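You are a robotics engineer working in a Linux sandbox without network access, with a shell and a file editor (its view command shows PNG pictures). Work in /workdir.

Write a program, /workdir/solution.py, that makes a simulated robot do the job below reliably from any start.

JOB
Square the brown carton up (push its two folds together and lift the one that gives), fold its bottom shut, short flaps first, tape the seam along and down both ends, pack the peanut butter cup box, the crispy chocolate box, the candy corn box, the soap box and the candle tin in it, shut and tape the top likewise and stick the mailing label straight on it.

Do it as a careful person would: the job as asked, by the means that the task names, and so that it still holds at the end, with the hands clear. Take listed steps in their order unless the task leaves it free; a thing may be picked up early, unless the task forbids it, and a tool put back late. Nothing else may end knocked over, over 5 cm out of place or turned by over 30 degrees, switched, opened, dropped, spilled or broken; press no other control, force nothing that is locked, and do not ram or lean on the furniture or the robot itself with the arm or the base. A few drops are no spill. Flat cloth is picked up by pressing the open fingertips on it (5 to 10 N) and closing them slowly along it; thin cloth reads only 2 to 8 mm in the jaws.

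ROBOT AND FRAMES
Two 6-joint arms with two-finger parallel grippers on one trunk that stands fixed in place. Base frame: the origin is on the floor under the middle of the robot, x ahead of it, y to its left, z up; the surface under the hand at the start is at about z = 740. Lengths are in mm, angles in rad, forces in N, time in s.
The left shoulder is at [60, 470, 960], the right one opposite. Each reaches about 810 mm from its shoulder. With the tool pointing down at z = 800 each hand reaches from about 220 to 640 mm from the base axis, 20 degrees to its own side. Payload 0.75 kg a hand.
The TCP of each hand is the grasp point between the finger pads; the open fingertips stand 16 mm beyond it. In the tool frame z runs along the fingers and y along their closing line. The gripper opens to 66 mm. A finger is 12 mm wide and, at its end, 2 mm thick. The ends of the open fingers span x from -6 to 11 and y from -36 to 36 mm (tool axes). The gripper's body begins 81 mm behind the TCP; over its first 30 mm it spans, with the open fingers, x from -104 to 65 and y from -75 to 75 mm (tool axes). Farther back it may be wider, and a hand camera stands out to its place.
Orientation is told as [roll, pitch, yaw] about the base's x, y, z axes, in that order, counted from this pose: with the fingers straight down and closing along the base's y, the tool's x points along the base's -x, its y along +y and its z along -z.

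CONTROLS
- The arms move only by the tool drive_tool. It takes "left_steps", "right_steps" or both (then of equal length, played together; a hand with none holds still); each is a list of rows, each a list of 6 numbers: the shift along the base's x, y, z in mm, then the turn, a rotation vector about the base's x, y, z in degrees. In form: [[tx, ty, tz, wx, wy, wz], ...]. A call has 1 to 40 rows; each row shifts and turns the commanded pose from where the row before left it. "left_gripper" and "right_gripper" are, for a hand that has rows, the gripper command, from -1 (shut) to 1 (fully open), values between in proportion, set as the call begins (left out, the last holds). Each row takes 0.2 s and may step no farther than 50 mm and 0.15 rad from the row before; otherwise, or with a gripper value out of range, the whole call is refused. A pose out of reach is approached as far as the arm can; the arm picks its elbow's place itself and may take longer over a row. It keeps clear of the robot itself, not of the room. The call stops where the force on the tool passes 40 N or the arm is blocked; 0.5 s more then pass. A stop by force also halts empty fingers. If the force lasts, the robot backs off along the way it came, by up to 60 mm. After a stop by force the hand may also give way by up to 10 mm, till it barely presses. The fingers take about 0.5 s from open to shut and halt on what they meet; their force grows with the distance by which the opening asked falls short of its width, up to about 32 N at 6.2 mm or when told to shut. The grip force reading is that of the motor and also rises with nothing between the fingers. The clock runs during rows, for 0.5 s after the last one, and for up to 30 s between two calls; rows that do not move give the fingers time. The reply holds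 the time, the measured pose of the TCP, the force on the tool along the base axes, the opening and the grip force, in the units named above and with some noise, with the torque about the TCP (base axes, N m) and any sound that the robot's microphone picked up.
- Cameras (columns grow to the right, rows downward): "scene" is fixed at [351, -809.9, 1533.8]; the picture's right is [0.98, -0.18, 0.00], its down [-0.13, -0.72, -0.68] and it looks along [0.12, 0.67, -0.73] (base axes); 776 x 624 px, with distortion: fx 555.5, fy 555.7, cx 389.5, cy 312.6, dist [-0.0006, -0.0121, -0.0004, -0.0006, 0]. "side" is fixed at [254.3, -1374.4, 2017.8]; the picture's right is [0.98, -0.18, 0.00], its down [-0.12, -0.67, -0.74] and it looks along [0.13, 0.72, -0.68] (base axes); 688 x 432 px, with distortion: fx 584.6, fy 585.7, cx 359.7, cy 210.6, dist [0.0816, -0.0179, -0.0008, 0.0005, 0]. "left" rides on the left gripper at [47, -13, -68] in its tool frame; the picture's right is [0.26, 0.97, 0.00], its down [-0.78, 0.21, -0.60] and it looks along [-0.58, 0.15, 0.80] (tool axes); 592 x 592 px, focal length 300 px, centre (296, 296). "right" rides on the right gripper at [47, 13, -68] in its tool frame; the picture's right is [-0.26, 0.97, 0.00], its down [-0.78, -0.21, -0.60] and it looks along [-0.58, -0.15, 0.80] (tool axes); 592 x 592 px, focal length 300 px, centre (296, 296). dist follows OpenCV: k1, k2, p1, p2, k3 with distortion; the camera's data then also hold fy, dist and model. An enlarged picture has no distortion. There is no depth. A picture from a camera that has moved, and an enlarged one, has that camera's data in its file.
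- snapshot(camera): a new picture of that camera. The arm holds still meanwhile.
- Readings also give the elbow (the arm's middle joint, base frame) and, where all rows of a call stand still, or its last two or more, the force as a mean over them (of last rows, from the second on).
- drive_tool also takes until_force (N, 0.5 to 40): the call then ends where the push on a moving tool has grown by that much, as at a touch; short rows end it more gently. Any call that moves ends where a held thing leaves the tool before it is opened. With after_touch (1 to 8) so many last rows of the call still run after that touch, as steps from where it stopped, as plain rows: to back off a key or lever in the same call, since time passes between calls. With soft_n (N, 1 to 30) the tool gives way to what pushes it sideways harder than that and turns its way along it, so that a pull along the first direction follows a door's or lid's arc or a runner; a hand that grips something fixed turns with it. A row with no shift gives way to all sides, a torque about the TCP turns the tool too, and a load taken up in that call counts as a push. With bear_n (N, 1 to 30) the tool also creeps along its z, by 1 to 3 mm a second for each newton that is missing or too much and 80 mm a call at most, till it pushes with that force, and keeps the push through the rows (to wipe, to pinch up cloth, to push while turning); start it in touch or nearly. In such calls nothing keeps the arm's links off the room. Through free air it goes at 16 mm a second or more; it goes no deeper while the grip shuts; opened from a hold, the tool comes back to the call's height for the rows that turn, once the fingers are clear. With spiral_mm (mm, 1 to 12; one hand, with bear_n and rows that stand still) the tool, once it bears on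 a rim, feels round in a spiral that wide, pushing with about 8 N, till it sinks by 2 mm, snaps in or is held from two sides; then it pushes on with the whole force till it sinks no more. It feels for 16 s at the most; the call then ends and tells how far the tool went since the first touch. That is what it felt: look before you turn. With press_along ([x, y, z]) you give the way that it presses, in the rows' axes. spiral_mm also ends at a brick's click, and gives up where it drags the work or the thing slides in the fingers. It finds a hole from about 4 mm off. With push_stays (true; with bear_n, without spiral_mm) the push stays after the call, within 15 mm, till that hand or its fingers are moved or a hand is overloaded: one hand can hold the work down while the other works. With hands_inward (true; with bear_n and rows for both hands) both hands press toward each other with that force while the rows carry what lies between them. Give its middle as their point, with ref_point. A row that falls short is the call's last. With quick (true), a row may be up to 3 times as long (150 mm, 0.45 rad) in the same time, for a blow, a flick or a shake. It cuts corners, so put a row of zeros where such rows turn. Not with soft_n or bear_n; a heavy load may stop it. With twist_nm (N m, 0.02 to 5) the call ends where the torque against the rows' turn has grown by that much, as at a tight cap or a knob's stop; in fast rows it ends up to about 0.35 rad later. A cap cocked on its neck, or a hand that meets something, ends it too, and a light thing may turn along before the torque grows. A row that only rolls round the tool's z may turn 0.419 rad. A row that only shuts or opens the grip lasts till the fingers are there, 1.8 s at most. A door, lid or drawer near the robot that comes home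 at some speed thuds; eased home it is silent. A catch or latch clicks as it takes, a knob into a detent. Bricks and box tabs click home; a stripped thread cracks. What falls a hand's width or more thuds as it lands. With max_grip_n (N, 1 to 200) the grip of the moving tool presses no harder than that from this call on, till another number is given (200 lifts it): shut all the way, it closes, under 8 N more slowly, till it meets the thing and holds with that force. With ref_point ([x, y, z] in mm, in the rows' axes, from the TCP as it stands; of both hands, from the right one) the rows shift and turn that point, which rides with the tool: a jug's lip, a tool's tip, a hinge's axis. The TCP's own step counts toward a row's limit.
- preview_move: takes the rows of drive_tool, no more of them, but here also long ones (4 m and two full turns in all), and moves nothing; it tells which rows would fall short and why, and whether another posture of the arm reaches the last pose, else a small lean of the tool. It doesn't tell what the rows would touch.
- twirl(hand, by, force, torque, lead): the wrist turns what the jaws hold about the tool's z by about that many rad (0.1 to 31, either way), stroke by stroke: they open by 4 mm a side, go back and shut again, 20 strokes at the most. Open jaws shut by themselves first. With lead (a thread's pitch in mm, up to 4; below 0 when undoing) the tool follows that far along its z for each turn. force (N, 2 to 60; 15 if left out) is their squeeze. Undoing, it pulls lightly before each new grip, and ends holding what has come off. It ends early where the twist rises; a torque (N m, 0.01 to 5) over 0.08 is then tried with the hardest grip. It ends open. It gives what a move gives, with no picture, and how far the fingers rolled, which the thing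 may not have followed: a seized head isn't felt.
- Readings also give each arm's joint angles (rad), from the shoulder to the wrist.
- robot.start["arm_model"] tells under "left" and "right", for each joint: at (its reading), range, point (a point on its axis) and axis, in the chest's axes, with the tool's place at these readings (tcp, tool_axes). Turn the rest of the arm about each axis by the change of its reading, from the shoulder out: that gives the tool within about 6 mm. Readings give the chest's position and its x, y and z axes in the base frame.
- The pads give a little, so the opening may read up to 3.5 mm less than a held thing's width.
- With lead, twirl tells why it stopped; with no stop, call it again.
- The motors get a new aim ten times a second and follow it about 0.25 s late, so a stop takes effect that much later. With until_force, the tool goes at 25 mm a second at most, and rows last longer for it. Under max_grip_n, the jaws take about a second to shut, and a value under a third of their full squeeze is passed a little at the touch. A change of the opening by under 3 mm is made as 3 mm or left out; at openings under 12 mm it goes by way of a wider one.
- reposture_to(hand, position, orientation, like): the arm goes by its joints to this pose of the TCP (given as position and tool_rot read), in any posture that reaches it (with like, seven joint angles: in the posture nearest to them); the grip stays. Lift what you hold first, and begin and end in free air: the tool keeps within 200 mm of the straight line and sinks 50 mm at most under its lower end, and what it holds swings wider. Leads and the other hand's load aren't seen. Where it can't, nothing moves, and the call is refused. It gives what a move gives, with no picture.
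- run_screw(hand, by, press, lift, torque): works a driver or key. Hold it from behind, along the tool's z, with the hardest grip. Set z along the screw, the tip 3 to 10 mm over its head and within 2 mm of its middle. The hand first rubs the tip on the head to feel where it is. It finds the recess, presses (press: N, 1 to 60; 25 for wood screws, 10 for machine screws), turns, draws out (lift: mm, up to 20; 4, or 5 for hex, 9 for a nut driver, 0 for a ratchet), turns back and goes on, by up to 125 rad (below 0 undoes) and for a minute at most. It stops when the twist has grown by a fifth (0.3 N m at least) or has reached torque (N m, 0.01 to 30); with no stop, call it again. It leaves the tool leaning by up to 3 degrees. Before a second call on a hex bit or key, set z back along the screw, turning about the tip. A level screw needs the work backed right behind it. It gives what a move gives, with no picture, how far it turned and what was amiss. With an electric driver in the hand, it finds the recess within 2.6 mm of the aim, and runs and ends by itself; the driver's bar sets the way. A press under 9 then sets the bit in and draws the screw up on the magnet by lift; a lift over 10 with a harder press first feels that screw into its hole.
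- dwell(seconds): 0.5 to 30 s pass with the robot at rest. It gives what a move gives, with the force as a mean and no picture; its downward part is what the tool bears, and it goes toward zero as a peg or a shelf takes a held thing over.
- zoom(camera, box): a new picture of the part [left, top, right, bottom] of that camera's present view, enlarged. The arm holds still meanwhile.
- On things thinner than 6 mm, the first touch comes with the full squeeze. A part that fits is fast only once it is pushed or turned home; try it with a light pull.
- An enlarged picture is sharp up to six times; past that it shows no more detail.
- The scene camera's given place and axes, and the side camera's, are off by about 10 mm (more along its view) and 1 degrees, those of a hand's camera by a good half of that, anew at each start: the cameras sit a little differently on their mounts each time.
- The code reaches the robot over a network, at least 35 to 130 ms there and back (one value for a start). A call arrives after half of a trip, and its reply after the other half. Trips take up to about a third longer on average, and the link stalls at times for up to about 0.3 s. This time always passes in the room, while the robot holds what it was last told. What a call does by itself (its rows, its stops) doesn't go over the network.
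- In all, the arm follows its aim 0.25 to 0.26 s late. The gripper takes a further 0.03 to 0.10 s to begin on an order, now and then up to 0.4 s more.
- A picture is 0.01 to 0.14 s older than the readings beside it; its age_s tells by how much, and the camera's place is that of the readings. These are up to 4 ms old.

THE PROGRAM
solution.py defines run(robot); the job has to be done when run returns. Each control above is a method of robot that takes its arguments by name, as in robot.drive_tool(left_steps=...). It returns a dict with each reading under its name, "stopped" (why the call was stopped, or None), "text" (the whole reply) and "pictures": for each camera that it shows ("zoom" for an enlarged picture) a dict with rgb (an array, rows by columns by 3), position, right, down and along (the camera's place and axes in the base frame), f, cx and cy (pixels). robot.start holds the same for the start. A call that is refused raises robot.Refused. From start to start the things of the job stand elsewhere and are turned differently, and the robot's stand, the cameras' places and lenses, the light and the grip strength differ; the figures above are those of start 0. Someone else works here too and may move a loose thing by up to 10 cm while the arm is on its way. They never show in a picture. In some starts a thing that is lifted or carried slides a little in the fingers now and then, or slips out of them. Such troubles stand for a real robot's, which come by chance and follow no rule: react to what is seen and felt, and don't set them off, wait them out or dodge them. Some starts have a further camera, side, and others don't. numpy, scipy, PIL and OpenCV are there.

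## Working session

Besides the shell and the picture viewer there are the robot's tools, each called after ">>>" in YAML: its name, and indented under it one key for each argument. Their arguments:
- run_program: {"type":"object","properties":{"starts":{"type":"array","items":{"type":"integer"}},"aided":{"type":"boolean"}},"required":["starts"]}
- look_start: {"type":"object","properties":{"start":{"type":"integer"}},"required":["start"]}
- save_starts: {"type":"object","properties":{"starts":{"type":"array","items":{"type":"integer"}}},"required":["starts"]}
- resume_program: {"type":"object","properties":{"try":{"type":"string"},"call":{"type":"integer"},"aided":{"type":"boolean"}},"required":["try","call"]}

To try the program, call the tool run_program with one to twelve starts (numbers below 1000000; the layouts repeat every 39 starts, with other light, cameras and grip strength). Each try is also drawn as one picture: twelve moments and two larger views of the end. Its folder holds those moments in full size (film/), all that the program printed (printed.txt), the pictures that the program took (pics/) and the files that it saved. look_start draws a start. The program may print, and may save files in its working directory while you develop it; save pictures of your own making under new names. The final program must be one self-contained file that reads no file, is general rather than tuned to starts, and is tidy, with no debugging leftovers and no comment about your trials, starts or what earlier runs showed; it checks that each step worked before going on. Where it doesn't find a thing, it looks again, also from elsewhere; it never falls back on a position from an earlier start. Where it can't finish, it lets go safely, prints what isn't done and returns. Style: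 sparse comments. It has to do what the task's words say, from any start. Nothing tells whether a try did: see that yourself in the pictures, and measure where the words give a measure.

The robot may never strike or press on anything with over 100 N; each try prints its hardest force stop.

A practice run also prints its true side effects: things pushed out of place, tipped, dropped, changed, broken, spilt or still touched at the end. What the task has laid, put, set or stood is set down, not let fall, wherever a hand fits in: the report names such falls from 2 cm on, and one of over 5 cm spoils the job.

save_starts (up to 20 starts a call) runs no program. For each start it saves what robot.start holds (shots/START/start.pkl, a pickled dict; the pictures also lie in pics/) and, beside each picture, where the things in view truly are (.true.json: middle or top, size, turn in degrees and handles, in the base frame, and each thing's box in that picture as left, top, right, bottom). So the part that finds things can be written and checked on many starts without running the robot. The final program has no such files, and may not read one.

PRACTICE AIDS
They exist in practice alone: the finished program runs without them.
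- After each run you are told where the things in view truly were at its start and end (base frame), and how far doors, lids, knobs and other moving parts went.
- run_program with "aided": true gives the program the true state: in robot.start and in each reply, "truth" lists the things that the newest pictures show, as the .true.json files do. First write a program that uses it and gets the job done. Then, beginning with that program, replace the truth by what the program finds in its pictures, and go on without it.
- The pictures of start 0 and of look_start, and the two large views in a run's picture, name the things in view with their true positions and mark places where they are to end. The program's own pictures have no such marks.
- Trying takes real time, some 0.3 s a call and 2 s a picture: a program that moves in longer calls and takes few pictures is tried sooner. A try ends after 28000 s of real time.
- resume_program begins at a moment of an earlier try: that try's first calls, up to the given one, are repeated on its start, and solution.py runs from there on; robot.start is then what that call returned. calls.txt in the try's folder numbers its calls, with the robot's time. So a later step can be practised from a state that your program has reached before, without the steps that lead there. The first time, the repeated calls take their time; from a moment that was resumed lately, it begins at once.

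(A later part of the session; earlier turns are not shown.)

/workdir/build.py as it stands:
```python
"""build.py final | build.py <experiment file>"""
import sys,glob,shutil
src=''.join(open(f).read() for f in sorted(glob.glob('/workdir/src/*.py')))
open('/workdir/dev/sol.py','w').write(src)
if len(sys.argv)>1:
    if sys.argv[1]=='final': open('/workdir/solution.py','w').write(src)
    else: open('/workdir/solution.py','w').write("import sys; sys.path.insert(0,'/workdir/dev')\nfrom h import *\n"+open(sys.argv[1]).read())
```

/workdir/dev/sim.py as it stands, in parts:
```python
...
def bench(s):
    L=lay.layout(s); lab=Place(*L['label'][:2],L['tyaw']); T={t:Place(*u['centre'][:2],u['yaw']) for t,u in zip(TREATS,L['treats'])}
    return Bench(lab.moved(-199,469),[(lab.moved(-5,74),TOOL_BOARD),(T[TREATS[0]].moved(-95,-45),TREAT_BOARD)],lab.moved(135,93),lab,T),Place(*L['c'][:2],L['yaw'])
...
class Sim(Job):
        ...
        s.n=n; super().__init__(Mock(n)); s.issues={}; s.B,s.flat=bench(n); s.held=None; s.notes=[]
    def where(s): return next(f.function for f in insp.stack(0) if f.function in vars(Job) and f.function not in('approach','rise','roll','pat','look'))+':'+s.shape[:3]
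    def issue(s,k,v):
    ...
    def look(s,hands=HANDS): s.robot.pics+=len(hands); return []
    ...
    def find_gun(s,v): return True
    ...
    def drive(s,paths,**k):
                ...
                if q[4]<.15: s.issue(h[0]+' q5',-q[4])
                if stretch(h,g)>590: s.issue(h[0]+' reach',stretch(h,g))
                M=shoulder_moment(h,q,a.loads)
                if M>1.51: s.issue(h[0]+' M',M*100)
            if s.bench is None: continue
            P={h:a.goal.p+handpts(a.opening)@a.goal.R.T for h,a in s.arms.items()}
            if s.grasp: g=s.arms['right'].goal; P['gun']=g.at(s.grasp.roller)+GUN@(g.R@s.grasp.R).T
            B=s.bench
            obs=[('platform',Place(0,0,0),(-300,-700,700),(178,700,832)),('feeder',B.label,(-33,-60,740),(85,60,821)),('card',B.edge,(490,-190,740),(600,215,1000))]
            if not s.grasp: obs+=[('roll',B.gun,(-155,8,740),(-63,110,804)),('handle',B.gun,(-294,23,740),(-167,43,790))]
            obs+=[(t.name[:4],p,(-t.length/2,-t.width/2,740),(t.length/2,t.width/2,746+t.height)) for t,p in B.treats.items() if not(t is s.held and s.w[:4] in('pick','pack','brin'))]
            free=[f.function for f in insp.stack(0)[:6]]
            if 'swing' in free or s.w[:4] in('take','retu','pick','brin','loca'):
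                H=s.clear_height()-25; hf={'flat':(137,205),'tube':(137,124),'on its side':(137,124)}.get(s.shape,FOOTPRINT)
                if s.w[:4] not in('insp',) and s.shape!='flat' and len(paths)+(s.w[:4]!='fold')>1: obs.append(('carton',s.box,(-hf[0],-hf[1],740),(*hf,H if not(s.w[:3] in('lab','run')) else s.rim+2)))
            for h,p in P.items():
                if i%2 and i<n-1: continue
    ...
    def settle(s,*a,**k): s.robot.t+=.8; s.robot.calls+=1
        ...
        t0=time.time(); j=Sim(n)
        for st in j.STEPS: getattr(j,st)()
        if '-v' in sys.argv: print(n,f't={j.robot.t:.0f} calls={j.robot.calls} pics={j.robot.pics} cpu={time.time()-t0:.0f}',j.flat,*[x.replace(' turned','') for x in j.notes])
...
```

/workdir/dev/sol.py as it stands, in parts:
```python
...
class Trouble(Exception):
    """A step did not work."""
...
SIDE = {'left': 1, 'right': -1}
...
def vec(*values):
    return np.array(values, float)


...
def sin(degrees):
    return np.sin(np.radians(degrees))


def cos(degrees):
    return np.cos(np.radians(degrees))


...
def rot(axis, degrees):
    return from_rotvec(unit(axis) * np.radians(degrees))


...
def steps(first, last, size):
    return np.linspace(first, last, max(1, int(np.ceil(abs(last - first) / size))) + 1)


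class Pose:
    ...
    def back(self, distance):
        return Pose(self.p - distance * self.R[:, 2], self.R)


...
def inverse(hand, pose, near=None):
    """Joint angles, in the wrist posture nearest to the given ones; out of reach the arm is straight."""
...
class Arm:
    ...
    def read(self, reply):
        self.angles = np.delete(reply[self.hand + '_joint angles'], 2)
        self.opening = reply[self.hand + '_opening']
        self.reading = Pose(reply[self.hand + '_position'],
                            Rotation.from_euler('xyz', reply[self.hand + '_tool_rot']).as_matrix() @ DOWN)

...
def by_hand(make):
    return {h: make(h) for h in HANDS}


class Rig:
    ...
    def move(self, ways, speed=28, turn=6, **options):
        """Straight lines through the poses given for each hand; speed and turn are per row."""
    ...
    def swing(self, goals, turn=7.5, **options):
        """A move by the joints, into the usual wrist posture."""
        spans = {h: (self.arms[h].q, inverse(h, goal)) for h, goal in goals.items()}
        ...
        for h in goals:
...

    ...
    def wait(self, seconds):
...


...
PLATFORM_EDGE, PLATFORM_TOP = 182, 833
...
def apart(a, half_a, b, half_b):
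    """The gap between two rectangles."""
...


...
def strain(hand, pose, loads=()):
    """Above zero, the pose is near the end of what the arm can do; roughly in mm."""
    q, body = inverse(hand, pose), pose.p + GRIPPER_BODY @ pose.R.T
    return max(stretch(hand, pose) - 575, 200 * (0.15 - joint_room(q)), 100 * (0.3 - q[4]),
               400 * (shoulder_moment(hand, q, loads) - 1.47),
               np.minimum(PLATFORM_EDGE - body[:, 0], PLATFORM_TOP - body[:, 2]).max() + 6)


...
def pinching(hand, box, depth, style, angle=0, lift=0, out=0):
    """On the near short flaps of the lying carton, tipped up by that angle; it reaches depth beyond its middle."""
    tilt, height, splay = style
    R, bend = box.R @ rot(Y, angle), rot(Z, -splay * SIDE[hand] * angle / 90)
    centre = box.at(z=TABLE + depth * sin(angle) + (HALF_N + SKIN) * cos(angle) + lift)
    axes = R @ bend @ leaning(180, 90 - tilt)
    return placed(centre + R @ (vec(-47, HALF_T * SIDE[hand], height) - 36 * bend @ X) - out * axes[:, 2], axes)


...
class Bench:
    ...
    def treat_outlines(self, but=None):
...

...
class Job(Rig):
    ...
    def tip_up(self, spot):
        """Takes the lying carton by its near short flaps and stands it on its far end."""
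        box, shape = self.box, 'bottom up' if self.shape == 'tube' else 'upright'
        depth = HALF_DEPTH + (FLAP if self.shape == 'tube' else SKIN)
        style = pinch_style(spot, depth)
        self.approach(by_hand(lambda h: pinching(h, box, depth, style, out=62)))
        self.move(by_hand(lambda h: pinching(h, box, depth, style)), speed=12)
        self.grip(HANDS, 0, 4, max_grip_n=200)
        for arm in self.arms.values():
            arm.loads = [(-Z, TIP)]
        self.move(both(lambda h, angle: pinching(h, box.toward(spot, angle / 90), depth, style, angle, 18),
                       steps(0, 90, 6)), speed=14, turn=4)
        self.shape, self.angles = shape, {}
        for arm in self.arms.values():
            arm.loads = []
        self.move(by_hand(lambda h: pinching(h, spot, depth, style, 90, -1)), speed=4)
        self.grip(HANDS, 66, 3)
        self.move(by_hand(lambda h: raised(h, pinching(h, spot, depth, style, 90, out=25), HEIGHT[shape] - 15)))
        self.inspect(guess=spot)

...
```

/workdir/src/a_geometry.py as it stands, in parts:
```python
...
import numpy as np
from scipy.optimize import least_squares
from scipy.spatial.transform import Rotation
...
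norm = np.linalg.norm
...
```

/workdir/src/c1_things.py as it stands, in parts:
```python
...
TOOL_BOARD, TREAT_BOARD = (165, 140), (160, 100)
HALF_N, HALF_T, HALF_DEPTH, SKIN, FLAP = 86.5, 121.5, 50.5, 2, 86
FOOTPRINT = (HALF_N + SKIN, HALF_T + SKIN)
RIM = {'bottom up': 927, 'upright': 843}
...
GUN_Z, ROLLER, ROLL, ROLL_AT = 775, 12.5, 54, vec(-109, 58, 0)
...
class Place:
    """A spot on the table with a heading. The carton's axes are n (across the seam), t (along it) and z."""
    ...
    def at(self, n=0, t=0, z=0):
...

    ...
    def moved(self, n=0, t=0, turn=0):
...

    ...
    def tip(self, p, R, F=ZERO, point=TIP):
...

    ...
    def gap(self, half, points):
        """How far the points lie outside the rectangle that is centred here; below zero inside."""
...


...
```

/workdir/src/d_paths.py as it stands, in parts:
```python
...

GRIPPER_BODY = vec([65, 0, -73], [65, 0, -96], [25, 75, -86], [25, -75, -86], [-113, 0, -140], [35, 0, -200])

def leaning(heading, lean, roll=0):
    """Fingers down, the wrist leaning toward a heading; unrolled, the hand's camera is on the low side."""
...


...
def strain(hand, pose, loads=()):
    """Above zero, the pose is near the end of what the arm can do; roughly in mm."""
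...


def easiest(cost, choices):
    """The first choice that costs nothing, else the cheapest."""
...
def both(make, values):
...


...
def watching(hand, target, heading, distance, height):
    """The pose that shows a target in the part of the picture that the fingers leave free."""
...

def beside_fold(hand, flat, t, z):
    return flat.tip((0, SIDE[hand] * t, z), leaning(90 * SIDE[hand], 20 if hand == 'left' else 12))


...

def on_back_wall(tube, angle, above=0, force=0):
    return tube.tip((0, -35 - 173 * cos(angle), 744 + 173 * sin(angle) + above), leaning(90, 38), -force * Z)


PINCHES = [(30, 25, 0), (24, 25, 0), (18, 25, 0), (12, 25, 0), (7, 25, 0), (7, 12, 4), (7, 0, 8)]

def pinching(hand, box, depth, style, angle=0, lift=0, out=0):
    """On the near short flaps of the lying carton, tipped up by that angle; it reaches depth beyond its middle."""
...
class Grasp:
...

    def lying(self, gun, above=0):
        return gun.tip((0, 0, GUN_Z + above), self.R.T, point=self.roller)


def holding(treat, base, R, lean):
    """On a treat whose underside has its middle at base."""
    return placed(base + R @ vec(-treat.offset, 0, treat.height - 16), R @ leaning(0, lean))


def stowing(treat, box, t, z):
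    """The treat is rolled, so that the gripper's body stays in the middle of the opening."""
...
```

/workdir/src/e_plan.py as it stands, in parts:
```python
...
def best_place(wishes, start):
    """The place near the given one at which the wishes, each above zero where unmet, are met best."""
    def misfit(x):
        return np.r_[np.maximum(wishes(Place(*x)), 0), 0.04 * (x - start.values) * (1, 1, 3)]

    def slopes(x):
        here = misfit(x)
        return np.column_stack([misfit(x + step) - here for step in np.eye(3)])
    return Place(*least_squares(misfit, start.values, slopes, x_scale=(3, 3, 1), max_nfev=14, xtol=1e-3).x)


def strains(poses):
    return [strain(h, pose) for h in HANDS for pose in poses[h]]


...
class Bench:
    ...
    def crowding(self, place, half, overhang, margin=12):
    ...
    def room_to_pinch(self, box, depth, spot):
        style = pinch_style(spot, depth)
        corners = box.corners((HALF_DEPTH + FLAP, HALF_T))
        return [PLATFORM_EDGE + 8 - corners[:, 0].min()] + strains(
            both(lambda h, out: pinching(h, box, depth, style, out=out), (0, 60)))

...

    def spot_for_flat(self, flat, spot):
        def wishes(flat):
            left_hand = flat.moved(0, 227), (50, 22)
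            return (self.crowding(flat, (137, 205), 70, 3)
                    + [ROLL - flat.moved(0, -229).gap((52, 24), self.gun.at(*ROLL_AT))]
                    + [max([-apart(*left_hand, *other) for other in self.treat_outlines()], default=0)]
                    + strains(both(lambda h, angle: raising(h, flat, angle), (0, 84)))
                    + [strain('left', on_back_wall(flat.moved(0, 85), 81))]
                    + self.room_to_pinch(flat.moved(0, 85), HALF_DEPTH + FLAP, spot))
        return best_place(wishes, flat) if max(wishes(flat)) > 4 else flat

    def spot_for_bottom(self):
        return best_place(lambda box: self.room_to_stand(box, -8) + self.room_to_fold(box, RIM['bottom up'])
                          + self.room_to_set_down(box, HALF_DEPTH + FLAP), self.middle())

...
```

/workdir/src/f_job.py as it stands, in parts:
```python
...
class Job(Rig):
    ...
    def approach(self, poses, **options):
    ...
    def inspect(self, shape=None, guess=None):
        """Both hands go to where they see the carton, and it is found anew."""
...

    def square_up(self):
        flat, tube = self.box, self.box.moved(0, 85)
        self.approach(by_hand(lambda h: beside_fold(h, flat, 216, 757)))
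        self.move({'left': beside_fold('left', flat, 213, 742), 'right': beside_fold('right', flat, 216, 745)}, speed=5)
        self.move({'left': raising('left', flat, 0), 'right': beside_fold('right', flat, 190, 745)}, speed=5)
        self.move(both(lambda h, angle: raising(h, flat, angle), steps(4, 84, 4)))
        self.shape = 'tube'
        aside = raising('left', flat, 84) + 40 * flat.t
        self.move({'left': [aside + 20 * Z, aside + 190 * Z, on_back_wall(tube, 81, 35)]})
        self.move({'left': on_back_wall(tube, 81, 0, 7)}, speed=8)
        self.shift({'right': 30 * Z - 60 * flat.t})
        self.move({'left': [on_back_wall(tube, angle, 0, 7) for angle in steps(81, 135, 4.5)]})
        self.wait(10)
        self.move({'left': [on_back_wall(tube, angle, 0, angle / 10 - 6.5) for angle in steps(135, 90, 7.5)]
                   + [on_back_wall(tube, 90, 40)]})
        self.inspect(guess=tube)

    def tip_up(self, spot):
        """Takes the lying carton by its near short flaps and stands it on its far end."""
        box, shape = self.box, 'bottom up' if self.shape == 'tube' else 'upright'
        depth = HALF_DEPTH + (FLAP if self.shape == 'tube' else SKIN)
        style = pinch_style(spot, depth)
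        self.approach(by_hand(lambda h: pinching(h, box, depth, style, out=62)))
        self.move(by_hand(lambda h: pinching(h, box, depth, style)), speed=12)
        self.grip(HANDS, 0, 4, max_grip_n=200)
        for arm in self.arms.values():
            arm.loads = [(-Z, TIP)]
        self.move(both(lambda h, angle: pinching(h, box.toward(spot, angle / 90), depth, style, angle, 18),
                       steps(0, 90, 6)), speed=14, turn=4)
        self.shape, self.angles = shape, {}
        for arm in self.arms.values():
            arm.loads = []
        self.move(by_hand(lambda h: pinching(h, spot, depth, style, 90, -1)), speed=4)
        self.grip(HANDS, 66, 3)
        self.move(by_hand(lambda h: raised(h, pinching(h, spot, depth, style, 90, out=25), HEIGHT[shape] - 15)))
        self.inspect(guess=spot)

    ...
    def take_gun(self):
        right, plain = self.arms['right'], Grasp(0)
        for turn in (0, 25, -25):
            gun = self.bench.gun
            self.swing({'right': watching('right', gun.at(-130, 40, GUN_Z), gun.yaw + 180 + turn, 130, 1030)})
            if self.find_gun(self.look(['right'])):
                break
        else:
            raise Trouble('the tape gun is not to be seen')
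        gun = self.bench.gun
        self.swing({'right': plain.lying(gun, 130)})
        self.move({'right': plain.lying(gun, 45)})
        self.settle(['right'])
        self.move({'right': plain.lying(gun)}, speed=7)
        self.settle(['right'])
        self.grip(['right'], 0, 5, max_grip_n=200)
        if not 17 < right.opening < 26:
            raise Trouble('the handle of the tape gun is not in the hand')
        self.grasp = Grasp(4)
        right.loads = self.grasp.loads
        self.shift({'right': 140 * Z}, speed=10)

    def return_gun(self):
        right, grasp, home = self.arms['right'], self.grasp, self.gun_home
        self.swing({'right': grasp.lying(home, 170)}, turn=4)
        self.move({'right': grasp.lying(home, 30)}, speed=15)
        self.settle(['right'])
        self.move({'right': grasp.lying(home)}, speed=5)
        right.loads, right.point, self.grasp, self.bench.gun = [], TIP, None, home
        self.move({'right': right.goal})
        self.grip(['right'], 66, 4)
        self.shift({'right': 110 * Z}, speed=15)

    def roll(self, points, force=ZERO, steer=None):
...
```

```bash
cd /workdir && python3 - <<'E'
import re
def sub(f,a,b):
    s=open(f).read(); assert a in s,(f,a); open(f,'w').write(s.replace(a,b,1))
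P='src/d_paths.py'; J='src/f_job.py'; L='src/e_plan.py'
s=open(P).read()
i=s.index('def beside_fold'); j=s.index('def on_back_wall')
s=s[:i]+'''def beside_fold(hand, flat, gap, above=0, force=0):
    s = SIDE[hand]
    push = vec(0, -s * force, 0) if hand == 'right' else vec(0, -0.75 * force, -force / 3)
    return flat.tip((0, s * (HALF_FLAT + 5 + gap), 742 + above), leaning(90 * s, 19 if hand == 'left' else 12), push)


def raising(hand, flat, angle, shift):
    """The right hand lifts its fold to that angle against the left, which then slides the carton toward it."""
    flat = flat.moved(0, -np.interp(angle, [28, 76], [0, shift]))
    force = np.interp(angle, [8, 20, 40, 84], [15, 7, 5, 4])
    if hand == 'left':
        push = vec(0, -force, 0) + np.interp(angle, [8, 28], [1, 0]) * vec(0, force / 4, -force / 3)
        return flat.tip((0, HALF_FLAT + 5, np.interp(angle, [20, 32], [742, 746])),
                        leaning(90, np.interp(angle, [45, 80], [19, 44])), push)
    radius, outside = 172, np.interp(angle, [0, 30, 60], [4, 6, 7])
    p = 0, -35 - radius * cos(angle) - outside * sin(angle), 742 + radius * sin(angle) - (outside - 4) * cos(angle)
    return flat.tip(p, leaning(-90, np.interp(angle, [10, 45, 135], [12, 40, 45])), force * Y)


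'''+s[j:]
s=s.replace("PINCHES = [(30, 25, 0), (24, 25, 0), (18, 25, 0), (12, 25, 0)","PINCHES = [(26, 25, 0), (21, 25, 0), (16, 25, 0), (11, 25, 0)")
s=s.replace('''    def lying(self, gun, above=0):
        return gun.tip((0, 0, GUN_Z + above), self.R.T, point=self.roller)
''','''    def lying(self, gun, above=0):
        """The gun on its side; the hand is canted round the handle, which keeps the wrist from straightening."""
        def make(cant):
            handle = self.ON_HANDLE.p
            return gun.tip(handle + (GUN_Z + above) * Z, rot(X, -cant) @ self.R.T, point=self.roller + self.R @ handle)

        def wrist_turn(cant):
            return 3.65 - inverse('right', make(cant) + -above * Z)[3] % (2 * np.pi)
        return make(easiest(wrist_turn, range(0, 18, 2)) + 0.15 * above)
''')
open(P,'w').write(s)
sub('src/c1_things.py','FOOTPRINT = (','HALF_FLAT, HALF_OPEN = 205, 137\nFOOTPRINT = (')
s=open(J).read()
i=s.index('    def square_up'); j=s.index('    def tip_up')
s=s[:i]+'''    def square_up(self):
        flat = self.box
        shift = self.bench.shift_for_tube(flat, self.spot)
        tube = flat.moved(0, 85 - shift)
        self.approach(by_hand(lambda h: beside_fold(h, flat, 9, 16)))
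        self.move(both(lambda h, way: beside_fold(h, flat, *way), [(6, 1), (0, 0, 2), (0, 0, 15)]), speed=5)
        self.move(both(lambda h, angle: raising(h, flat, angle, shift), steps(2, 84, 3)))
        self.shape = 'tube'
        self.move({'left': on_back_wall(tube, 82, 35) if 0 else [raising('left', flat, 84, shift)]}) if 0 else None
        aside = self.arms['left'].goal.back(0) + 40 * flat.t
        self.move({'left': [aside + 20 * Z, aside + 190 * Z, on_back_wall(tube, 82, 35)]})
        self.move({'left': on_back_wall(tube, 82, 0, 7)}, speed=8)
        self.shift({'right': 30 * Z - 60 * flat.t})
        self.move({'left': [on_back_wall(tube, angle, 0, 7) for angle in steps(82, 135, 4.5)]})
        self.wait(10)
        self.move({'left': [on_back_wall(tube, angle, 0, angle / 10 - 6.5) for angle in steps(135, 90, 7.5)]
                   + [on_back_wall(tube, 90, 40)]})
        self.inspect(guess=tube)

'''.replace("        self.move({'left': on_back_wall(tube, 82, 35) if 0 else [raising('left', flat, 84, shift)]}) if 0 else None\n","")+s[j:]
open(J,'w').write(s)
sub(J,'''        for turn in (0, 25, -25):
            gun = self.bench.gun
            self.swing({'right': watching('right', gun.at(-130, 40, GUN_Z), gun.yaw + 180 + turn, 130, 1030)})
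            if self.find_gun(self.look(['right'])):
                break
        else:
            raise Trouble('the tape gun is not to be seen')
        gun = self.bench.gun
        self.swing({'right': plain.lying(gun, 130)})
        self.move({'right': plain.lying(gun, 45)})
        self.settle(['right'])
''','''        self.swing({'right': plain.lying(self.bench.gun, 150)})
        for above in (150, 60):
            self.move({'right': plain.lying(self.bench.gun, above)})
            self.settle(['right'])
            if not self.find_gun(self.look(['right'])):
                raise Trouble('the tape gun is not to be seen')
        gun = self.bench.gun
        self.move({'right': plain.lying(gun, 40)}, speed=12)
''')
sub(J,"        self.shift({'right': 140 * Z}, speed=10)\n","        self.move({'right': [plain.lying(gun, above) for above in (25, 60, 100, 150)]}, speed=10)\n")
sub(J,"self.move({'right': grasp.lying(home, 30)}, speed=15)","self.move({'right': [grasp.lying(home, above) for above in (110, 70, 35)]}, speed=15)")
sub(J,"        self.shift({'right': 110 * Z}, speed=15)\n","        self.move({'right': [grasp.lying(home, above) for above in (30, 70, 120)]}, speed=15)\n")
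s=open(L).read()
i=s.index('    def spot_for_flat'); j=s.index('    def spot_for_bottom')
s=s[:i]+'''    def shift_for_tube(self, flat, spot):
        return np.clip(flat.at(0, 85)[1] - spot.c[1] - 25, 20, 130)

    def spot_for_flat(self, flat, spot):
        def wishes(flat):
            shift, fingers = self.shift_for_tube(flat, spot), (50, HALF_FLAT + 24)
            return (self.crowding(flat, (HALF_OPEN, HALF_FLAT), 70, 3) + self.crowding(flat, fingers, 70, 0)
                    + [2 * (ROLL - flat.moved(0, -HALF_FLAT - 30).gap((52, 30), self.gun.at(*ROLL_AT)))]
                    + strains(both(lambda h, angle: raising(h, flat, angle, shift), (0, 84)))
                    + [strain('left', on_back_wall(flat.moved(0, 85 - shift), 81))]
                    + self.room_to_pinch(flat.moved(0, 85 - shift), HALF_DEPTH + FLAP, spot))
        if max(wishes(flat)) <= 4:
            return flat
        middle = (self.boards[0][0].at(0, TOOL_BOARD[1]) + self.boards[1][0].at(0, -TREAT_BOARD[1])) / 2
        return best_place(wishes, Place(445, middle[1], self.edge.yaw / 2))

'''+s[j:]
open(L,'w').write(s)
sub('dev/sim.py',"    def where(s): return next(f.function for f in insp.stack(0) if f.function in vars(Job) and f.function not in('approach','rise','roll','pat','look'))+':'+s.shape[:3]",
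"    def where(s): return next(f'{f.function}@{f.lineno}' for f in insp.stack(0) if f.function in vars(Job) and f.function not in('approach','rise','roll','pat','look'))+':'+s.shape[:3]")
sub('dev/sim.py',"('card',B.edge,(490,-190,740),(600,215,1000))]","('card',B.label,(270,249,740),(460,669,760))]+[('card',B.label,(270+.36*z,249,740),(400,669,740+z)) for z in(70,140,200,265)]")
sub('dev/sim.py',"        for st in j.STEPS: getattr(j,st)()","        for st in j.STEPS[:int(os.environ.get('N',99))]: getattr(j,st)()")
E
python3 build.py && N=3 python3 dev/sim.py -v 2>&1 | cut -c1-200
```

```text
0 t=106 calls=40 pics=20 cpu=1 (444.6, -60.7) turned -16.0 slide(445.0, -52.0) -3.0 up(429.7, -0.4) -0.9
1 t=110 calls=40 pics=20 cpu=1 (417.4, 20.3) turned 16.0 slide(462.0, 108.0) -3.6 up(385.0, 0.0) 0.0
2 t=107 calls=40 pics=20 cpu=1 (424.3, -82.1) turned -12.0 slide(452.3, -43.2) -0.6 up(385.0, 0.0) 0.0
3 t=107 calls=40 pics=20 cpu=1 (449.6, -0.4) turned -7.0 slide(454.3, 65.4) 2.4 up(385.0, 0.0) 0.0
4 t=107 calls=40 pics=20 cpu=1 (389.0, 40.0) turned 0.0 slide(453.6, 45.8) -2.2 up(385.0, 0.0) 0.0
5 t=109 calls=40 pics=20 cpu=1 (395.0, 82.9) turned 15.0 slide(451.5, 97.9) -0.0 up(385.0, 0.0) 0.0
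6 t=107 calls=40 pics=20 cpu=1 (478.6, -47.9) turned -3.0 slide(455.7, 28.1) -3.4 up(472.5, 7.0) -1.9
7 t=106 calls=40 pics=20 cpu=1 (422.3, -36.0) turned 9.0 slide(451.7, -16.3) 0.1 up(385.0, 0.0) 0.0
8 t=110 calls=40 pics=20 cpu=1 (345.8, 16.6) turned -11.0 slide(455.8, 67.5) 3.2 up(385.0, 0.0) 0.0
9 t=112 calls=40 pics=20 cpu=1 (410.9, 14.1) turned -20.0 slide(428.3, 24.7) 20.2 up(385.0, 0.0) 0.0
10 t=107 calls=40 pics=20 cpu=1 (393.6, -31.7) turned -5.0 slide(439.4, -13.3) 7.0 up(385.0, 0.0) 0.0
11 t=106 calls=40 pics=20 cpu=1 (488.0, -7.9) turned 2.0 slide(451.5, 5.2) -0.0 up(385.0, 0.0) 0.0
12 t=109 calls=40 pics=20 cpu=1 (388.8, 33.8) turned 8.0 slide(456.3, 77.9) -2.5 up(409.5, 0.0) 0.0
13 t=107 calls=40 pics=20 cpu=1 (456.2, -55.7) turned -10.0 slide(445.0, 5.3) 4.0 up(385.0, 0.0) 0.0
14 t=110 calls=40 pics=20 cpu=1 (400.3, -34.0) turned 9.0 slide(451.9, 61.5) -1.0 up(414.2, 0.0) 0.0
15 t=107 calls=40 pics=20 cpu=1 (422.6, 20.5) turned 14.0 slide(466.5, 61.7) 19.6 up(385.0, 0.0) 0.0
16 t=106 calls=40 pics=20 cpu=1 (439.0, -10.0) turned 0.0 slide(451.5, 23.9) 0.0 up(385.0, 0.0) 0.0
17 t=107 calls=40 pics=20 cpu=1 (389.0, -10.0) turned 0.0 slide(451.5, 25.5) 0.0 up(385.0, 0.0) 0.0
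18 t=109 calls=40 pics=20 cpu=1 (418.8, -10.2) turned 8.0 slide(489.4, -6.5) 19.8 up(385.0, 0.0) 0.0
19 t=112 calls=40 pics=20 cpu=1 (328.6, 26.6) turned -7.0 slide(474.0, 39.9) 19.7 up(385.0, 0.0) 0.0
20 t=106 calls=40 pics=20 cpu=1 (468.6, -70.9) turned -3.0 slide(467.0, -29.5) -2.9 up(406.7, -0.2) -0.6
21 t=112 calls=40 pics=20 cpu=1 (386.6, 63.3) turned 24.0 slide(474.8, 91.5) -8.2 up(385.0, 0.0) 0.0
22 t=110 calls=40 pics=20 cpu=1 (393.5, 32.4) turned -30.0 slide(451.5, 91.2) 0.0 up(385.0, 0.0) 0.0
23 t=107 calls=40 pics=20 cpu=1 (462.0, -38.9) turned -2.0 slide(452.2, 34.3) -0.2 up(385.0, 0.0) 0.0
24 t=105 calls=40 pics=20 cpu=1 (439.0, -10.0) turned 0.0 slide(439.1, -2.9) 6.5 up(385.0, 0.0) 0.0
25 t=109 calls=40 pics=20 cpu=1 (411.6, -45.5) turned 14.0 slide(452.3, 32.1) -0.5 up(385.0, 0.0) 0.0
26 t=108 calls=40 pics=20 cpu=1 (442.4, 79.3) turned 5.0 slide(466.7, 123.0) -2.7 up(385.0, 0.0) 0.0
27 t=109 calls=40 pics=20 cpu=1 (429.7, 13.6) turned -26.0 slide(455.3, 61.1) 3.0 up(385.0, 0.0) 0.0
28 t=112 calls=41 pics=20 cpu=1 (371.6, 130.6) turned -7.0 slide(417.9, 179.1) -11.9 up(383.8, 32.8) 2.6
29 t=106 calls=40 pics=20 cpu=1 (439.0, -10.0) turned 0.0 slide(471.8, -5.2) 9.0 up(385.0, 0.0) 0.0
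30 t=107 calls=40 pics=20 cpu=1 (439.0, -10.0) turned 0.0 slide(452.3, 45.5) -0.3 up(385.0, 0.0) 0.0
31 t=107 calls=40 pics=20 cpu=1 (432.1, 28.5) turned -6.0 slide(454.5, 72.9) -1.1 up(385.0, 0.0) 0.0
32 t=106 calls=40 pics=20 cpu=1 (434.8, -57.4) turned -11.0 slide(442.7, -8.2) 4.9 up(385.0, 0.0) 0.0
33 t=109 calls=40 pics=20 cpu=1 (400.2, -11.8) turned -22.0 slide(461.3, 48.3) -5.2 up(406.1, -0.8) -0.8
34 t=110 calls=40 pics=20 cpu=1 (398.6, 73.3) turned 24.0 slide(456.7, 114.9) 4.3 up(385.0, 0.0) 0.0
35 t=108 calls=40 pics=20 cpu=1 (489.0, 90.0) turned 0.0 slide(417.5, 115.1) 9.8 up(425.0, 0.0) 0.0
36 t=113 calls=41 pics=20 cpu=1 (389.0, 140.0) turned 0.0 slide(441.8, 221.7) -2.9 up(385.0, 30.7) 0.0
37 t=107 calls=40 pics=20 cpu=1 (389.0, 40.0) turned 0.0 slide(451.5, 70.4) 0.0 up(385.0, 0.0) 0.0
38 t=108 calls=40 pics=20 cpu=1 (413.0, -48.1) turned 15.0 slide(458.8, 1.6) 3.0 up(385.0, 0.0) 0.0
slide_flat@861:fla r q5 1 22:-0.0829
slide_flat@862:fla r hits roll 1 23:-2.69
slide_flat@862:fla r q5 1 22:-0.0606
slide_flat@863:fla r limit2 1 36:0.0249
slide_flat@863:fla r q5 1 22:-0.0853
slide_flat@863:fla r reach 1 36:597
slide_flat@864:fla r limit2 1 36:0.0115
slide_flat@864:fla r reach 1 36:597
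square_up@871:fla l hits cand 1 2:1.76
square_up@872:fla l hits cand 1 2:5.42
square_up@872:fla l hits pean 1 20:-1.85
square_up@872:fla r hits roll 1 18:0.684
square_up@873:fla l hits cand 2 10:9.82 2:8.57
square_up@873:fla l hits cris 1 7:-1.54
square_up@873:fla l hits pean 2 20:6.35 7:-1.92
square_up@873:fla r hits roll 1 18:-2.28
square_up@876:tub l hits cand 2 2:4.57 10:4.35
square_up@876:tub l hits soap 1 0:-1.65
tip_up@890:tub l hits carton 8 9:4.22 18:3.98 19:3.74 15:3.63 29:-1.24 10:-1.83 24:-2.3
tip_up@890:tub l hits platform 13 35:30.8 9:9.57 24:7.37 10:7.37 32:5.18 13:5.18 6:4.65
tip_up@890:tub l limit6 2 28:0.343 36:0.3
tip_up@890:tub r hits carton 13 28:9.13 36:5.86 21:1.16 33:-0.126 26:-0.524 1:-0.572 6:-0.82
tip_up@890:tub r hits platform 5 28:32.2 36:7.84 6:4.65 0:4.65 35:-2.28
tip_up@890:tub r limit2 1 28:-0.0616
tip_up@891:tub l hits platform 11 35:27 9:12.2 6:8.43 0:8.43 24:7.15 10:7.15 32:5.03
tip_up@891:tub l limit6 2 28:0.324 36:0.29
tip_up@891:tub r hits platform 8 28:33.2 0:11 6:8.43 36:0.211 35:0.211 33:-1.05 14:-1.05
tip_up@891:tub r limit2 1 28:-0.0693
tip_up@892:tub l hits platform 5 6:4.29 0:4.29 35:0.211 28:0.211 36:0.189
tip_up@892:tub l limit6 2 28:0.215 36:0.212
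tip_up@892:tub r hits platform 6 6:4.29 0:4.29 36:0.211 35:0.211 28:0.211 33:-1.5
tip_up@895:tub l limit6 2 28:0.189 36:0.184
tip_up@895:tub r hits platform 3 0:3.21 28:-0.868 6:-2.6
```

```bash
cd /workdir && cat > dev/ed.py <<'E'
def sub(f,a,b):
    s=open(f).read(); assert a in s,(f,a); open(f,'w').write(s.replace(a,b,1))
def between(f,a,b,new):
    s=open(f).read(); i=s.index(a); j=s.index(b,i+1) if b else len(s); open(f,'w').write(s[:i]+new+s[j:])
A='/workdir/src/a_geometry.py'; B='/workdir/src/b_rig.py'; T='/workdir/src/c1_things.py'; V='/workdir/src/c2_vision.py'; P='/workdir/src/d_paths.py'; L='/workdir/src/e_plan.py'; J='/workdir/src/f_job.py'
E
python3 - <<'E'
import sys; sys.path.insert(0,'dev')
from ed import *
between(L,'    def misfit(x):','def strains','''    def misfit(x):
        return norm(np.r_[np.maximum(wishes(Place(*x)), 0), 0.04 * (x - start.values) * (1, 1, 3)])
    x = start.values
    for size in (30, 12):
        simplex = x + size * vec([0, 0, 0], [1, 0, 0], [0, 1, 0], [0, 0, 0.25])
        x = minimize(misfit, x, method='Nelder-Mead', options=dict(initial_simplex=simplex, xatol=1, fatol=0.2)).x
    return Place(*x)


''')
sub(A,'import least_squares','import least_squares, minimize')
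sub(L,"np.clip(flat.at(0, 85)[1] - spot.c[1] - 25, 20, 130)","np.clip(flat.at(0, 85)[1] - spot.c[1], 80, 170)")
sub(L,"middle = (self.boards[0][0].at(0, TOOL_BOARD[1]) + self.boards[1][0].at(0, -TREAT_BOARD[1])) / 2\n        return best_place(wishes, Place(445, middle[1], self.edge.yaw / 2))","return best_place(wishes, Place(450, flat.c[1], 0))")
sub(J,"aside = self.arms['left'].goal.back(0) + 40 * flat.t\n        self.move({'left': [aside + 20 * Z, aside + 190 * Z,","aside = self.arms['left'].goal.back(0) + 35 * flat.t\n        self.move({'left': [aside + 40 * Z, aside + 190 * Z,")
sub(P,"GRIPPER_BODY = vec([65, 0, -73], [65, 0, -96], [25, 75, -86], [25, -75, -86], [-113, 0, -140], [35, 0, -200])","GRIPPER_BODY = vec([65, 12, -96], [65, -12, -96], [25, 75, -100], [25, -75, -100], [-113, 0, -140], [35, 0, -200])")
sub(L,"pinching(h, box, depth, style, out=out), (0, 60)))","pinching(h, box, depth, style, out=out), (0, 62)))")
E
python3 build.py && N=3 python3 dev/sim.py -v 2>&1 | cut -c1-200
```

```text
0 t=106 calls=40 pics=20 cpu=2 (444.6, -60.7) turned -16.0 slide(445.4, -10.3) 0.2 up(429.6, -0.6) -1.0
1 t=107 calls=40 pics=20 cpu=1 (417.4, 20.3) turned 16.0 slide(452.8, 42.4) 0.1 up(385.0, 0.0) 0.0
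2 t=123 calls=48 pics=22 cpu=2 (424.3, -82.1) turned -12.0 slide(413.6, -43.4) 5.6 slide(427.6, -42.7) 10.1 up(385.0, 0.0) 0.0
3 t=106 calls=40 pics=20 cpu=1 (449.6, -0.4) turned -7.0 slide(456.1, 52.5) 4.2 up(385.0, 0.0) 0.0
4 t=107 calls=40 pics=20 cpu=1 (389.0, 40.0) turned 0.0 slide(456.6, 45.4) -2.0 up(385.0, 0.0) 0.0
5 t=108 calls=40 pics=20 cpu=1 (395.0, 82.9) turned 15.0 slide(454.1, 88.7) 0.3 up(385.0, 0.0) 0.0
6 t=121 calls=48 pics=22 cpu=2 (478.6, -47.9) turned -3.0 slide(465.2, 4.0) -7.3 slide(467.8, 24.5) -7.3 up(472.4, 7.5) -2.0
7 t=106 calls=40 pics=20 cpu=1 (422.3, -36.0) turned 9.0 slide(452.5, -13.9) 0.8 up(385.0, 0.0) 0.0
8 t=109 calls=40 pics=20 cpu=1 (345.8, 16.6) turned -11.0 slide(452.9, 55.8) 0.1 up(385.0, 0.0) 0.0
9 t=107 calls=40 pics=20 cpu=1 (410.9, 14.1) turned -20.0 slide(452.8, 4.6) 0.1 up(385.0, 0.0) 0.0
10 t=107 calls=40 pics=20 cpu=1 (393.6, -31.7) turned -5.0 slide(442.9, -18.6) 5.4 up(385.0, 0.0) 0.0
11 t=105 calls=40 pics=20 cpu=1 (488.0, -7.9) turned 2.0 slide(452.9, -4.9) 0.1 up(385.0, 0.0) 0.0
12 t=107 calls=40 pics=20 cpu=1 (388.8, 33.8) turned 8.0 slide(451.1, 49.6) 0.0 up(409.5, 0.0) 0.0
13 t=106 calls=40 pics=20 cpu=1 (456.2, -55.7) turned -10.0 slide(452.8, -5.0) 0.0 up(385.0, 0.0) 0.0
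14 t=107 calls=40 pics=20 cpu=1 (400.3, -34.0) turned 9.0 slide(451.2, -4.8) 0.1 up(414.2, 0.0) 0.0
15 t=107 calls=40 pics=20 cpu=1 (422.6, 20.5) turned 14.0 slide(452.7, 57.4) 0.1 up(385.0, 0.0) 0.0
16 t=104 calls=40 pics=20 cpu=1 (439.0, -10.0) turned 0.0 slide(453.0, 1.3) 0.1 up(385.0, 0.0) 0.0
17 t=106 calls=40 pics=20 cpu=1 (389.0, -10.0) turned 0.0 slide(452.9, 1.8) 0.1 up(385.0, 0.0) 0.0
18 t=120 calls=48 pics=22 cpu=1 (418.8, -10.2) turned 8.0 slide(435.8, 9.8) 8.0 slide(453.1, 10.3) -0.1 up(385.0, 0.0) 0.0
19 t=109 calls=40 pics=20 cpu=1 (328.6, 26.6) turned -7.0 slide(452.7, 40.3) -0.0 up(385.0, 0.0) 0.0
20 t=106 calls=40 pics=20 cpu=2 (468.6, -70.9) turned -3.0 slide(447.0, -25.4) 0.3 up(406.0, -2.9) -0.9
21 t=109 calls=40 pics=20 cpu=1 (386.6, 63.3) turned 24.0 slide(452.9, 64.8) 0.1 up(385.0, 0.0) 0.0
22 t=109 calls=40 pics=20 cpu=1 (393.5, 32.4) turned -30.0 slide(452.9, 43.0) 0.1 up(385.0, 0.0) 0.0
23 t=106 calls=40 pics=20 cpu=1 (462.0, -38.9) turned -2.0 slide(453.0, 9.9) 0.2 up(385.0, 0.0) 0.0
24 t=105 calls=40 pics=20 cpu=2 (439.0, -10.0) turned 0.0 slide(441.4, -2.3) 6.0 up(385.0, 0.0) 0.0
25 t=107 calls=40 pics=20 cpu=1 (411.6, -45.5) turned 14.0 slide(452.9, -4.6) 0.1 up(385.0, 0.0) 0.0
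26 t=107 calls=40 pics=20 cpu=1 (442.4, 79.3) turned 5.0 slide(455.9, 109.8) -0.2 up(385.0, 0.0) 0.0
27 t=108 calls=40 pics=20 cpu=1 (429.7, 13.6) turned -26.0 slide(452.9, 13.1) 0.1 up(385.0, 0.0) 0.0
28 t=110 calls=40 pics=20 cpu=2 (371.6, 130.6) turned -7.0 slide(453.1, 154.9) 2.1 up(382.8, 31.9) 2.0
29 t=106 calls=40 pics=20 cpu=1 (439.0, -10.0) turned 0.0 slide(469.5, -4.8) 9.6 up(385.0, 0.0) 0.0
30 t=104 calls=40 pics=20 cpu=1 (439.0, -10.0) turned 0.0 slide(453.0, 1.3) 0.1 up(385.0, 0.0) 0.0
31 t=105 calls=40 pics=20 cpu=1 (432.1, 28.5) turned -6.0 slide(452.9, 28.6) 0.1 up(385.0, 0.0) 0.0
32 t=120 calls=48 pics=22 cpu=2 (434.8, -57.4) turned -11.0 slide(442.2, -19.6) 5.9 slide(446.2, -14.3) 4.6 up(385.0, 0.0) 0.0
33 t=108 calls=40 pics=20 cpu=2 (400.2, -11.8) turned -22.0 slide(450.9, 0.4) 0.0 up(405.6, -0.7) -1.1
34 t=109 calls=40 pics=20 cpu=1 (398.6, 73.3) turned 24.0 slide(454.1, 113.2) -0.1 up(385.0, 0.0) 0.0
35 t=107 calls=40 pics=20 cpu=1 (489.0, 90.0) turned 0.0 slide(451.4, 89.2) 0.0 up(425.0, 0.0) 0.0
36 t=110 calls=40 pics=20 cpu=2 (389.0, 140.0) turned 0.0 slide(462.5, 155.1) 7.0 up(385.4, 30.5) 0.0
37 t=107 calls=40 pics=20 cpu=1 (389.0, 40.0) turned 0.0 slide(452.9, 51.6) 0.1 up(385.0, 0.0) 0.0
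38 t=108 calls=40 pics=20 cpu=1 (413.0, -48.1) turned 15.0 slide(453.0, -0.7) 0.1 up(385.0, 0.0) 0.0
slide_flat@860:fla r q5 1 22:-0.0829
slide_flat@861:fla r hits roll 1 23:-2.69
slide_flat@861:fla r q5 1 22:-0.0606
slide_flat@862:fla r limit2 1 36:-0.0384
slide_flat@862:fla r q5 1 22:-0.0854
slide_flat@863:fla r limit2 1 36:-0.0514
square_up@870:fla l hits cand 1 2:1.76
square_up@871:fla l hits cand 1 2:5.99
square_up@871:fla l hits cris 1 7:-2.98
square_up@872:fla l hits cand 1 2:6.08
square_up@872:fla l hits pean 1 20:-1.44
square_up@875:tub l reach 2 20:593 6:593
square_up@876:tub l reach 2 20:592 6:591
tip_up@889:tub l hits carton 5 2:4.35 29:-1.74 24:-2.52 10:-2.7 32:-2.93
tip_up@889:tub l hits platform 6 2:9.57 32:5.18 24:5.18 10:5.18 6:4.65 0:4.65
tip_up@889:tub r hits carton 1 6:0.253
tip_up@889:tub r hits platform 2 0:4.65 6:4.65
tip_up@890:tub l hits platform 13 0:9.95 2:9.34 24:6.2 6:5.91 10:3.5 35:-1.05 33:-1.05
tip_up@890:tub r hits platform 7 0:8.97 6:8.43 35:-1.05 33:-1.05 20:-1.05 14:-1.05 12:-1.05
tip_up@891:tub l hits platform 3 6:4.29 0:4.29 20:-1.72
tip_up@891:tub r hits platform 2 6:4.29 0:4.29
tip_up@894:tub l hits platform 1 0:-0.308
tip_up@894:tub r hits platform 1 0:-1.28
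```

```bash
cd /workdir && python3 - <<'E'
import sys; sys.path.insert(0,'dev')
from ed import *
sub(P,"np.minimum(PLATFORM_EDGE - body[:, 0], PLATFORM_TOP - body[:, 2]).max() + 6)","PLATFORM_EDGE + 6 - body[body[:, 2] < PLATFORM_TOP + 6, 0].min(initial=1000))")
sub(P,"    tilt, height, splay = style\n","    tilt, height, splay = style\n    tilt = 25 if out and not angle else tilt\n")
sub(J,"self.move(by_hand(lambda h: pinching(h, box, depth, style)), speed=12)","self.move(both(lambda h, out: pinching(h, box, depth, style, out=out), (16, 0)), speed=12, turn=4)")
sub(L,"                    + strains(both(lambda h, angle: raising(","                    + [max(-apart(flat, (50, HALF_FLAT + 45), *other) for other in self.treat_outlines())]\n                    + strains(both(lambda h, angle: raising(")
sub(L,"Place(450, flat.c[1], 0)","Place(425, flat.c[1], 0)")
sub(L,"[strain('left', on_back_wall(flat.moved(0, 85 - shift), 81))]","[strain('left', on_back_wall(flat.moved(0, 85 - shift), 82, 35))]")
E
python3 build.py && N=3 python3 dev/sim.py -v 2>&1 | cut -c1-200
```

```text
0 t=106 calls=40 pics=20 cpu=2 (444.6, -60.7) turned -16.0 slide(479.5, -5.6) 2.2 up(429.6, -0.6) -1.0
1 t=106 calls=40 pics=20 cpu=1 (417.4, 20.3) turned 16.0 slide(423.9, 41.4) 1.6 up(385.0, 0.0) 0.0
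2 t=106 calls=40 pics=20 cpu=2 (424.3, -82.1) turned -12.0 slide(391.2, -55.7) 0.6 up(385.0, 0.0) 0.0
3 t=106 calls=40 pics=20 cpu=1 (449.6, -0.4) turned -7.0 slide(413.1, 25.0) -2.3 up(385.0, 0.0) 0.0
4 t=104 calls=40 pics=20 cpu=2 (389.0, 40.0) turned 0.0 slide(392.8, 45.8) 0.7 up(385.0, 0.0) 0.0
5 t=106 calls=40 pics=20 cpu=1 (395.0, 82.9) turned 15.0 slide(424.8, 83.4) 0.1 up(385.0, 0.0) 0.0
6 t=119 calls=48 pics=22 cpu=3 (478.6, -47.9) turned -3.0 slide(481.8, 3.1) 2.4 slide(481.3, 12.5) 2.4 up(472.4, 7.5) -2.0
7 t=105 calls=40 pics=20 cpu=1 (422.3, -36.0) turned 9.0 slide(423.6, -24.0) 4.6 up(385.0, 0.0) 0.0
8 t=108 calls=40 pics=20 cpu=1 (345.8, 16.6) turned -11.0 slide(423.8, 54.2) 1.9 up(385.0, 0.0) 0.0
9 t=107 calls=40 pics=20 cpu=1 (410.9, 14.1) turned -20.0 slide(424.1, 9.6) -0.2 up(385.0, 0.0) 0.0
10 t=105 calls=40 pics=20 cpu=1 (393.6, -31.7) turned -5.0 slide(420.0, -23.1) -0.3 up(385.0, 0.0) 0.0
11 t=106 calls=40 pics=20 cpu=1 (488.0, -7.9) turned 2.0 slide(425.0, -7.9) 0.0 up(385.0, 0.0) 0.0
12 t=122 calls=48 pics=22 cpu=2 (388.8, 33.8) turned 8.0 slide(477.6, 51.2) 3.0 slide(476.9, 63.4) 2.9 up(409.5, 0.0) 0.0
13 t=106 calls=40 pics=20 cpu=1 (456.2, -55.7) turned -10.0 slide(421.5, -16.9) 3.6 up(385.0, 0.0) 0.0
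14 t=122 calls=48 pics=22 cpu=2 (400.3, -34.0) turned 9.0 slide(480.3, -3.8) 2.8 slide(479.6, 11.7) 2.9 up(414.2, 0.0) 0.0
15 t=106 calls=40 pics=20 cpu=1 (422.6, 20.5) turned 14.0 slide(424.0, 54.8) 2.8 up(385.0, 0.0) 0.0
16 t=104 calls=40 pics=20 cpu=1 (439.0, -10.0) turned 0.0 slide(421.6, -2.3) -1.0 up(385.0, 0.0) 0.0
17 t=105 calls=40 pics=20 cpu=1 (389.0, -10.0) turned 0.0 slide(425.5, 1.0) 0.3 up(385.0, 0.0) 0.0
18 t=105 calls=40 pics=20 cpu=1 (418.8, -10.2) turned 8.0 slide(409.7, 10.3) 1.4 up(385.0, 0.0) 0.0
19 t=108 calls=40 pics=20 cpu=1 (328.6, 26.6) turned -7.0 slide(425.6, 39.9) 0.7 up(385.0, 0.0) 0.0
20 t=106 calls=40 pics=20 cpu=2 (468.6, -70.9) turned -3.0 slide(477.0, -26.5) 2.1 up(406.0, -2.9) -0.9
21 t=108 calls=40 pics=20 cpu=1 (386.6, 63.3) turned 24.0 slide(425.0, 63.3) 0.0 up(385.0, 0.0) 0.0
22 t=109 calls=40 pics=20 cpu=1 (393.5, 32.4) turned -30.0 slide(424.8, 42.3) 0.4 up(385.0, 0.0) 0.0
23 t=106 calls=40 pics=20 cpu=1 (462.0, -38.9) turned -2.0 slide(415.6, -14.3) -6.4 up(385.0, 0.0) 0.0
24 t=104 calls=40 pics=20 cpu=1 (439.0, -10.0) turned 0.0 slide(421.1, -1.3) 0.7 up(385.0, 0.0) 0.0
25 t=107 calls=40 pics=20 cpu=1 (411.6, -45.5) turned 14.0 slide(408.1, -26.2) -5.9 up(385.0, 0.0) 0.0
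26 t=106 calls=40 pics=20 cpu=1 (442.4, 79.3) turned 5.0 slide(426.8, 109.8) -0.1 up(385.0, 0.0) 0.0
27 t=108 calls=40 pics=20 cpu=1 (429.7, 13.6) turned -26.0 slide(425.0, 13.6) 0.0 up(385.0, 0.0) 0.0
28 t=111 calls=40 pics=20 cpu=2 (371.6, 130.6) turned -7.0 slide(489.4, 155.7) 0.3 up(382.8, 31.9) 2.0
29 t=121 calls=48 pics=22 cpu=2 (439.0, -10.0) turned 0.0 slide(425.4, -12.6) 9.5 slide(419.2, -6.5) 17.6 up(385.0, 0.0) 0.0
30 t=104 calls=40 pics=20 cpu=1 (439.0, -10.0) turned 0.0 slide(421.8, -3.2) -1.6 up(385.0, 0.0) 0.0
31 t=90 calls=32 pics=18 cpu=1 (432.1, 28.5) turned -6.0 up(385.0, 0.0) 0.0
32 t=105 calls=40 pics=20 cpu=1 (434.8, -57.4) turned -11.0 slide(422.1, -22.6) 1.6 up(385.0, 0.0) 0.0
33 t=122 calls=48 pics=22 cpu=3 (400.2, -11.8) turned -22.0 slide(479.8, 4.8) 2.9 slide(478.9, 21.7) 3.0 up(405.6, -0.7) -1.1
34 t=108 calls=40 pics=20 cpu=1 (398.6, 73.3) turned 24.0 slide(423.9, 112.9) 0.9 up(385.0, 0.0) 0.0
35 t=106 calls=40 pics=20 cpu=2 (489.0, 90.0) turned 0.0 slide(480.9, 107.6) 10.9 up(425.0, 0.0) 0.0
36 t=110 calls=40 pics=20 cpu=2 (389.0, 140.0) turned 0.0 slide(489.1, 152.1) 0.1 up(385.4, 30.5) 0.0
37 t=106 calls=40 pics=20 cpu=1 (389.0, 40.0) turned 0.0 slide(425.9, 50.9) 0.3 up(385.0, 0.0) 0.0
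38 t=106 calls=40 pics=20 cpu=1 (413.0, -48.1) turned 15.0 slide(422.3, -4.0) 3.3 up(385.0, 0.0) 0.0
slide_flat@862:fla r q5 1 22:-0.0829
slide_flat@863:fla r hits roll 1 23:-2.69
slide_flat@863:fla r q5 1 22:-0.0606
slide_flat@864:fla r limit2 3 28:-0.0413 36:-0.0619 35:-0.0628
slide_flat@864:fla r q5 1 22:-0.0834
slide_flat@865:fla r limit2 3 28:-0.0543 36:-0.0748 35:-0.0757
square_up@872:fla r hits roll 3 25:-2.66 23:-2.66 3:-2.66
square_up@873:fla r hits roll 3 23:3.14 3:1.28 25:1.23
square_up@874:fla l hits cand 1 2:-2.19
square_up@874:fla l hits pean 1 20:-1.92
square_up@874:fla r hits roll 3 3:-2 23:-2.1 25:-2.13
square_up@877:tub l jump 5 20:0.366 33:0.321 0:0.32 14:0.317 12:0.316
square_up@877:tub l reach 6 20:613 0:600 33:600 14:600 12:599 6:596
square_up@878:tub l reach 6 20:611 0:598 33:598 14:598 12:598 6:594
square_up@880:tub l reach 5 20:604 0:591 33:591 14:591 12:591
square_up@882:tub l reach 1 20:598
tip_up@891:tub l hits carton 6 29:1.07 2:-0.398 7:-1.44 35:-1.8 13:-2.43 32:-2.89
tip_up@891:tub r hits carton 4 31:-2.13 23:-2.64 25:-2.68 26:-2.95
tip_up@892:tub l hits platform 4 29:5.05 6:4.29 0:4.29 2:-1.34
tip_up@892:tub r hits platform 2 6:4.29 0:4.29
tip_up@893:tub l hits platform 3 6:4.29 0:4.29 29:-0.433
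tip_up@893:tub r hits platform 2 6:4.29 0:4.29
tip_up@896:tub l hits platform 1 29:-0.433
```

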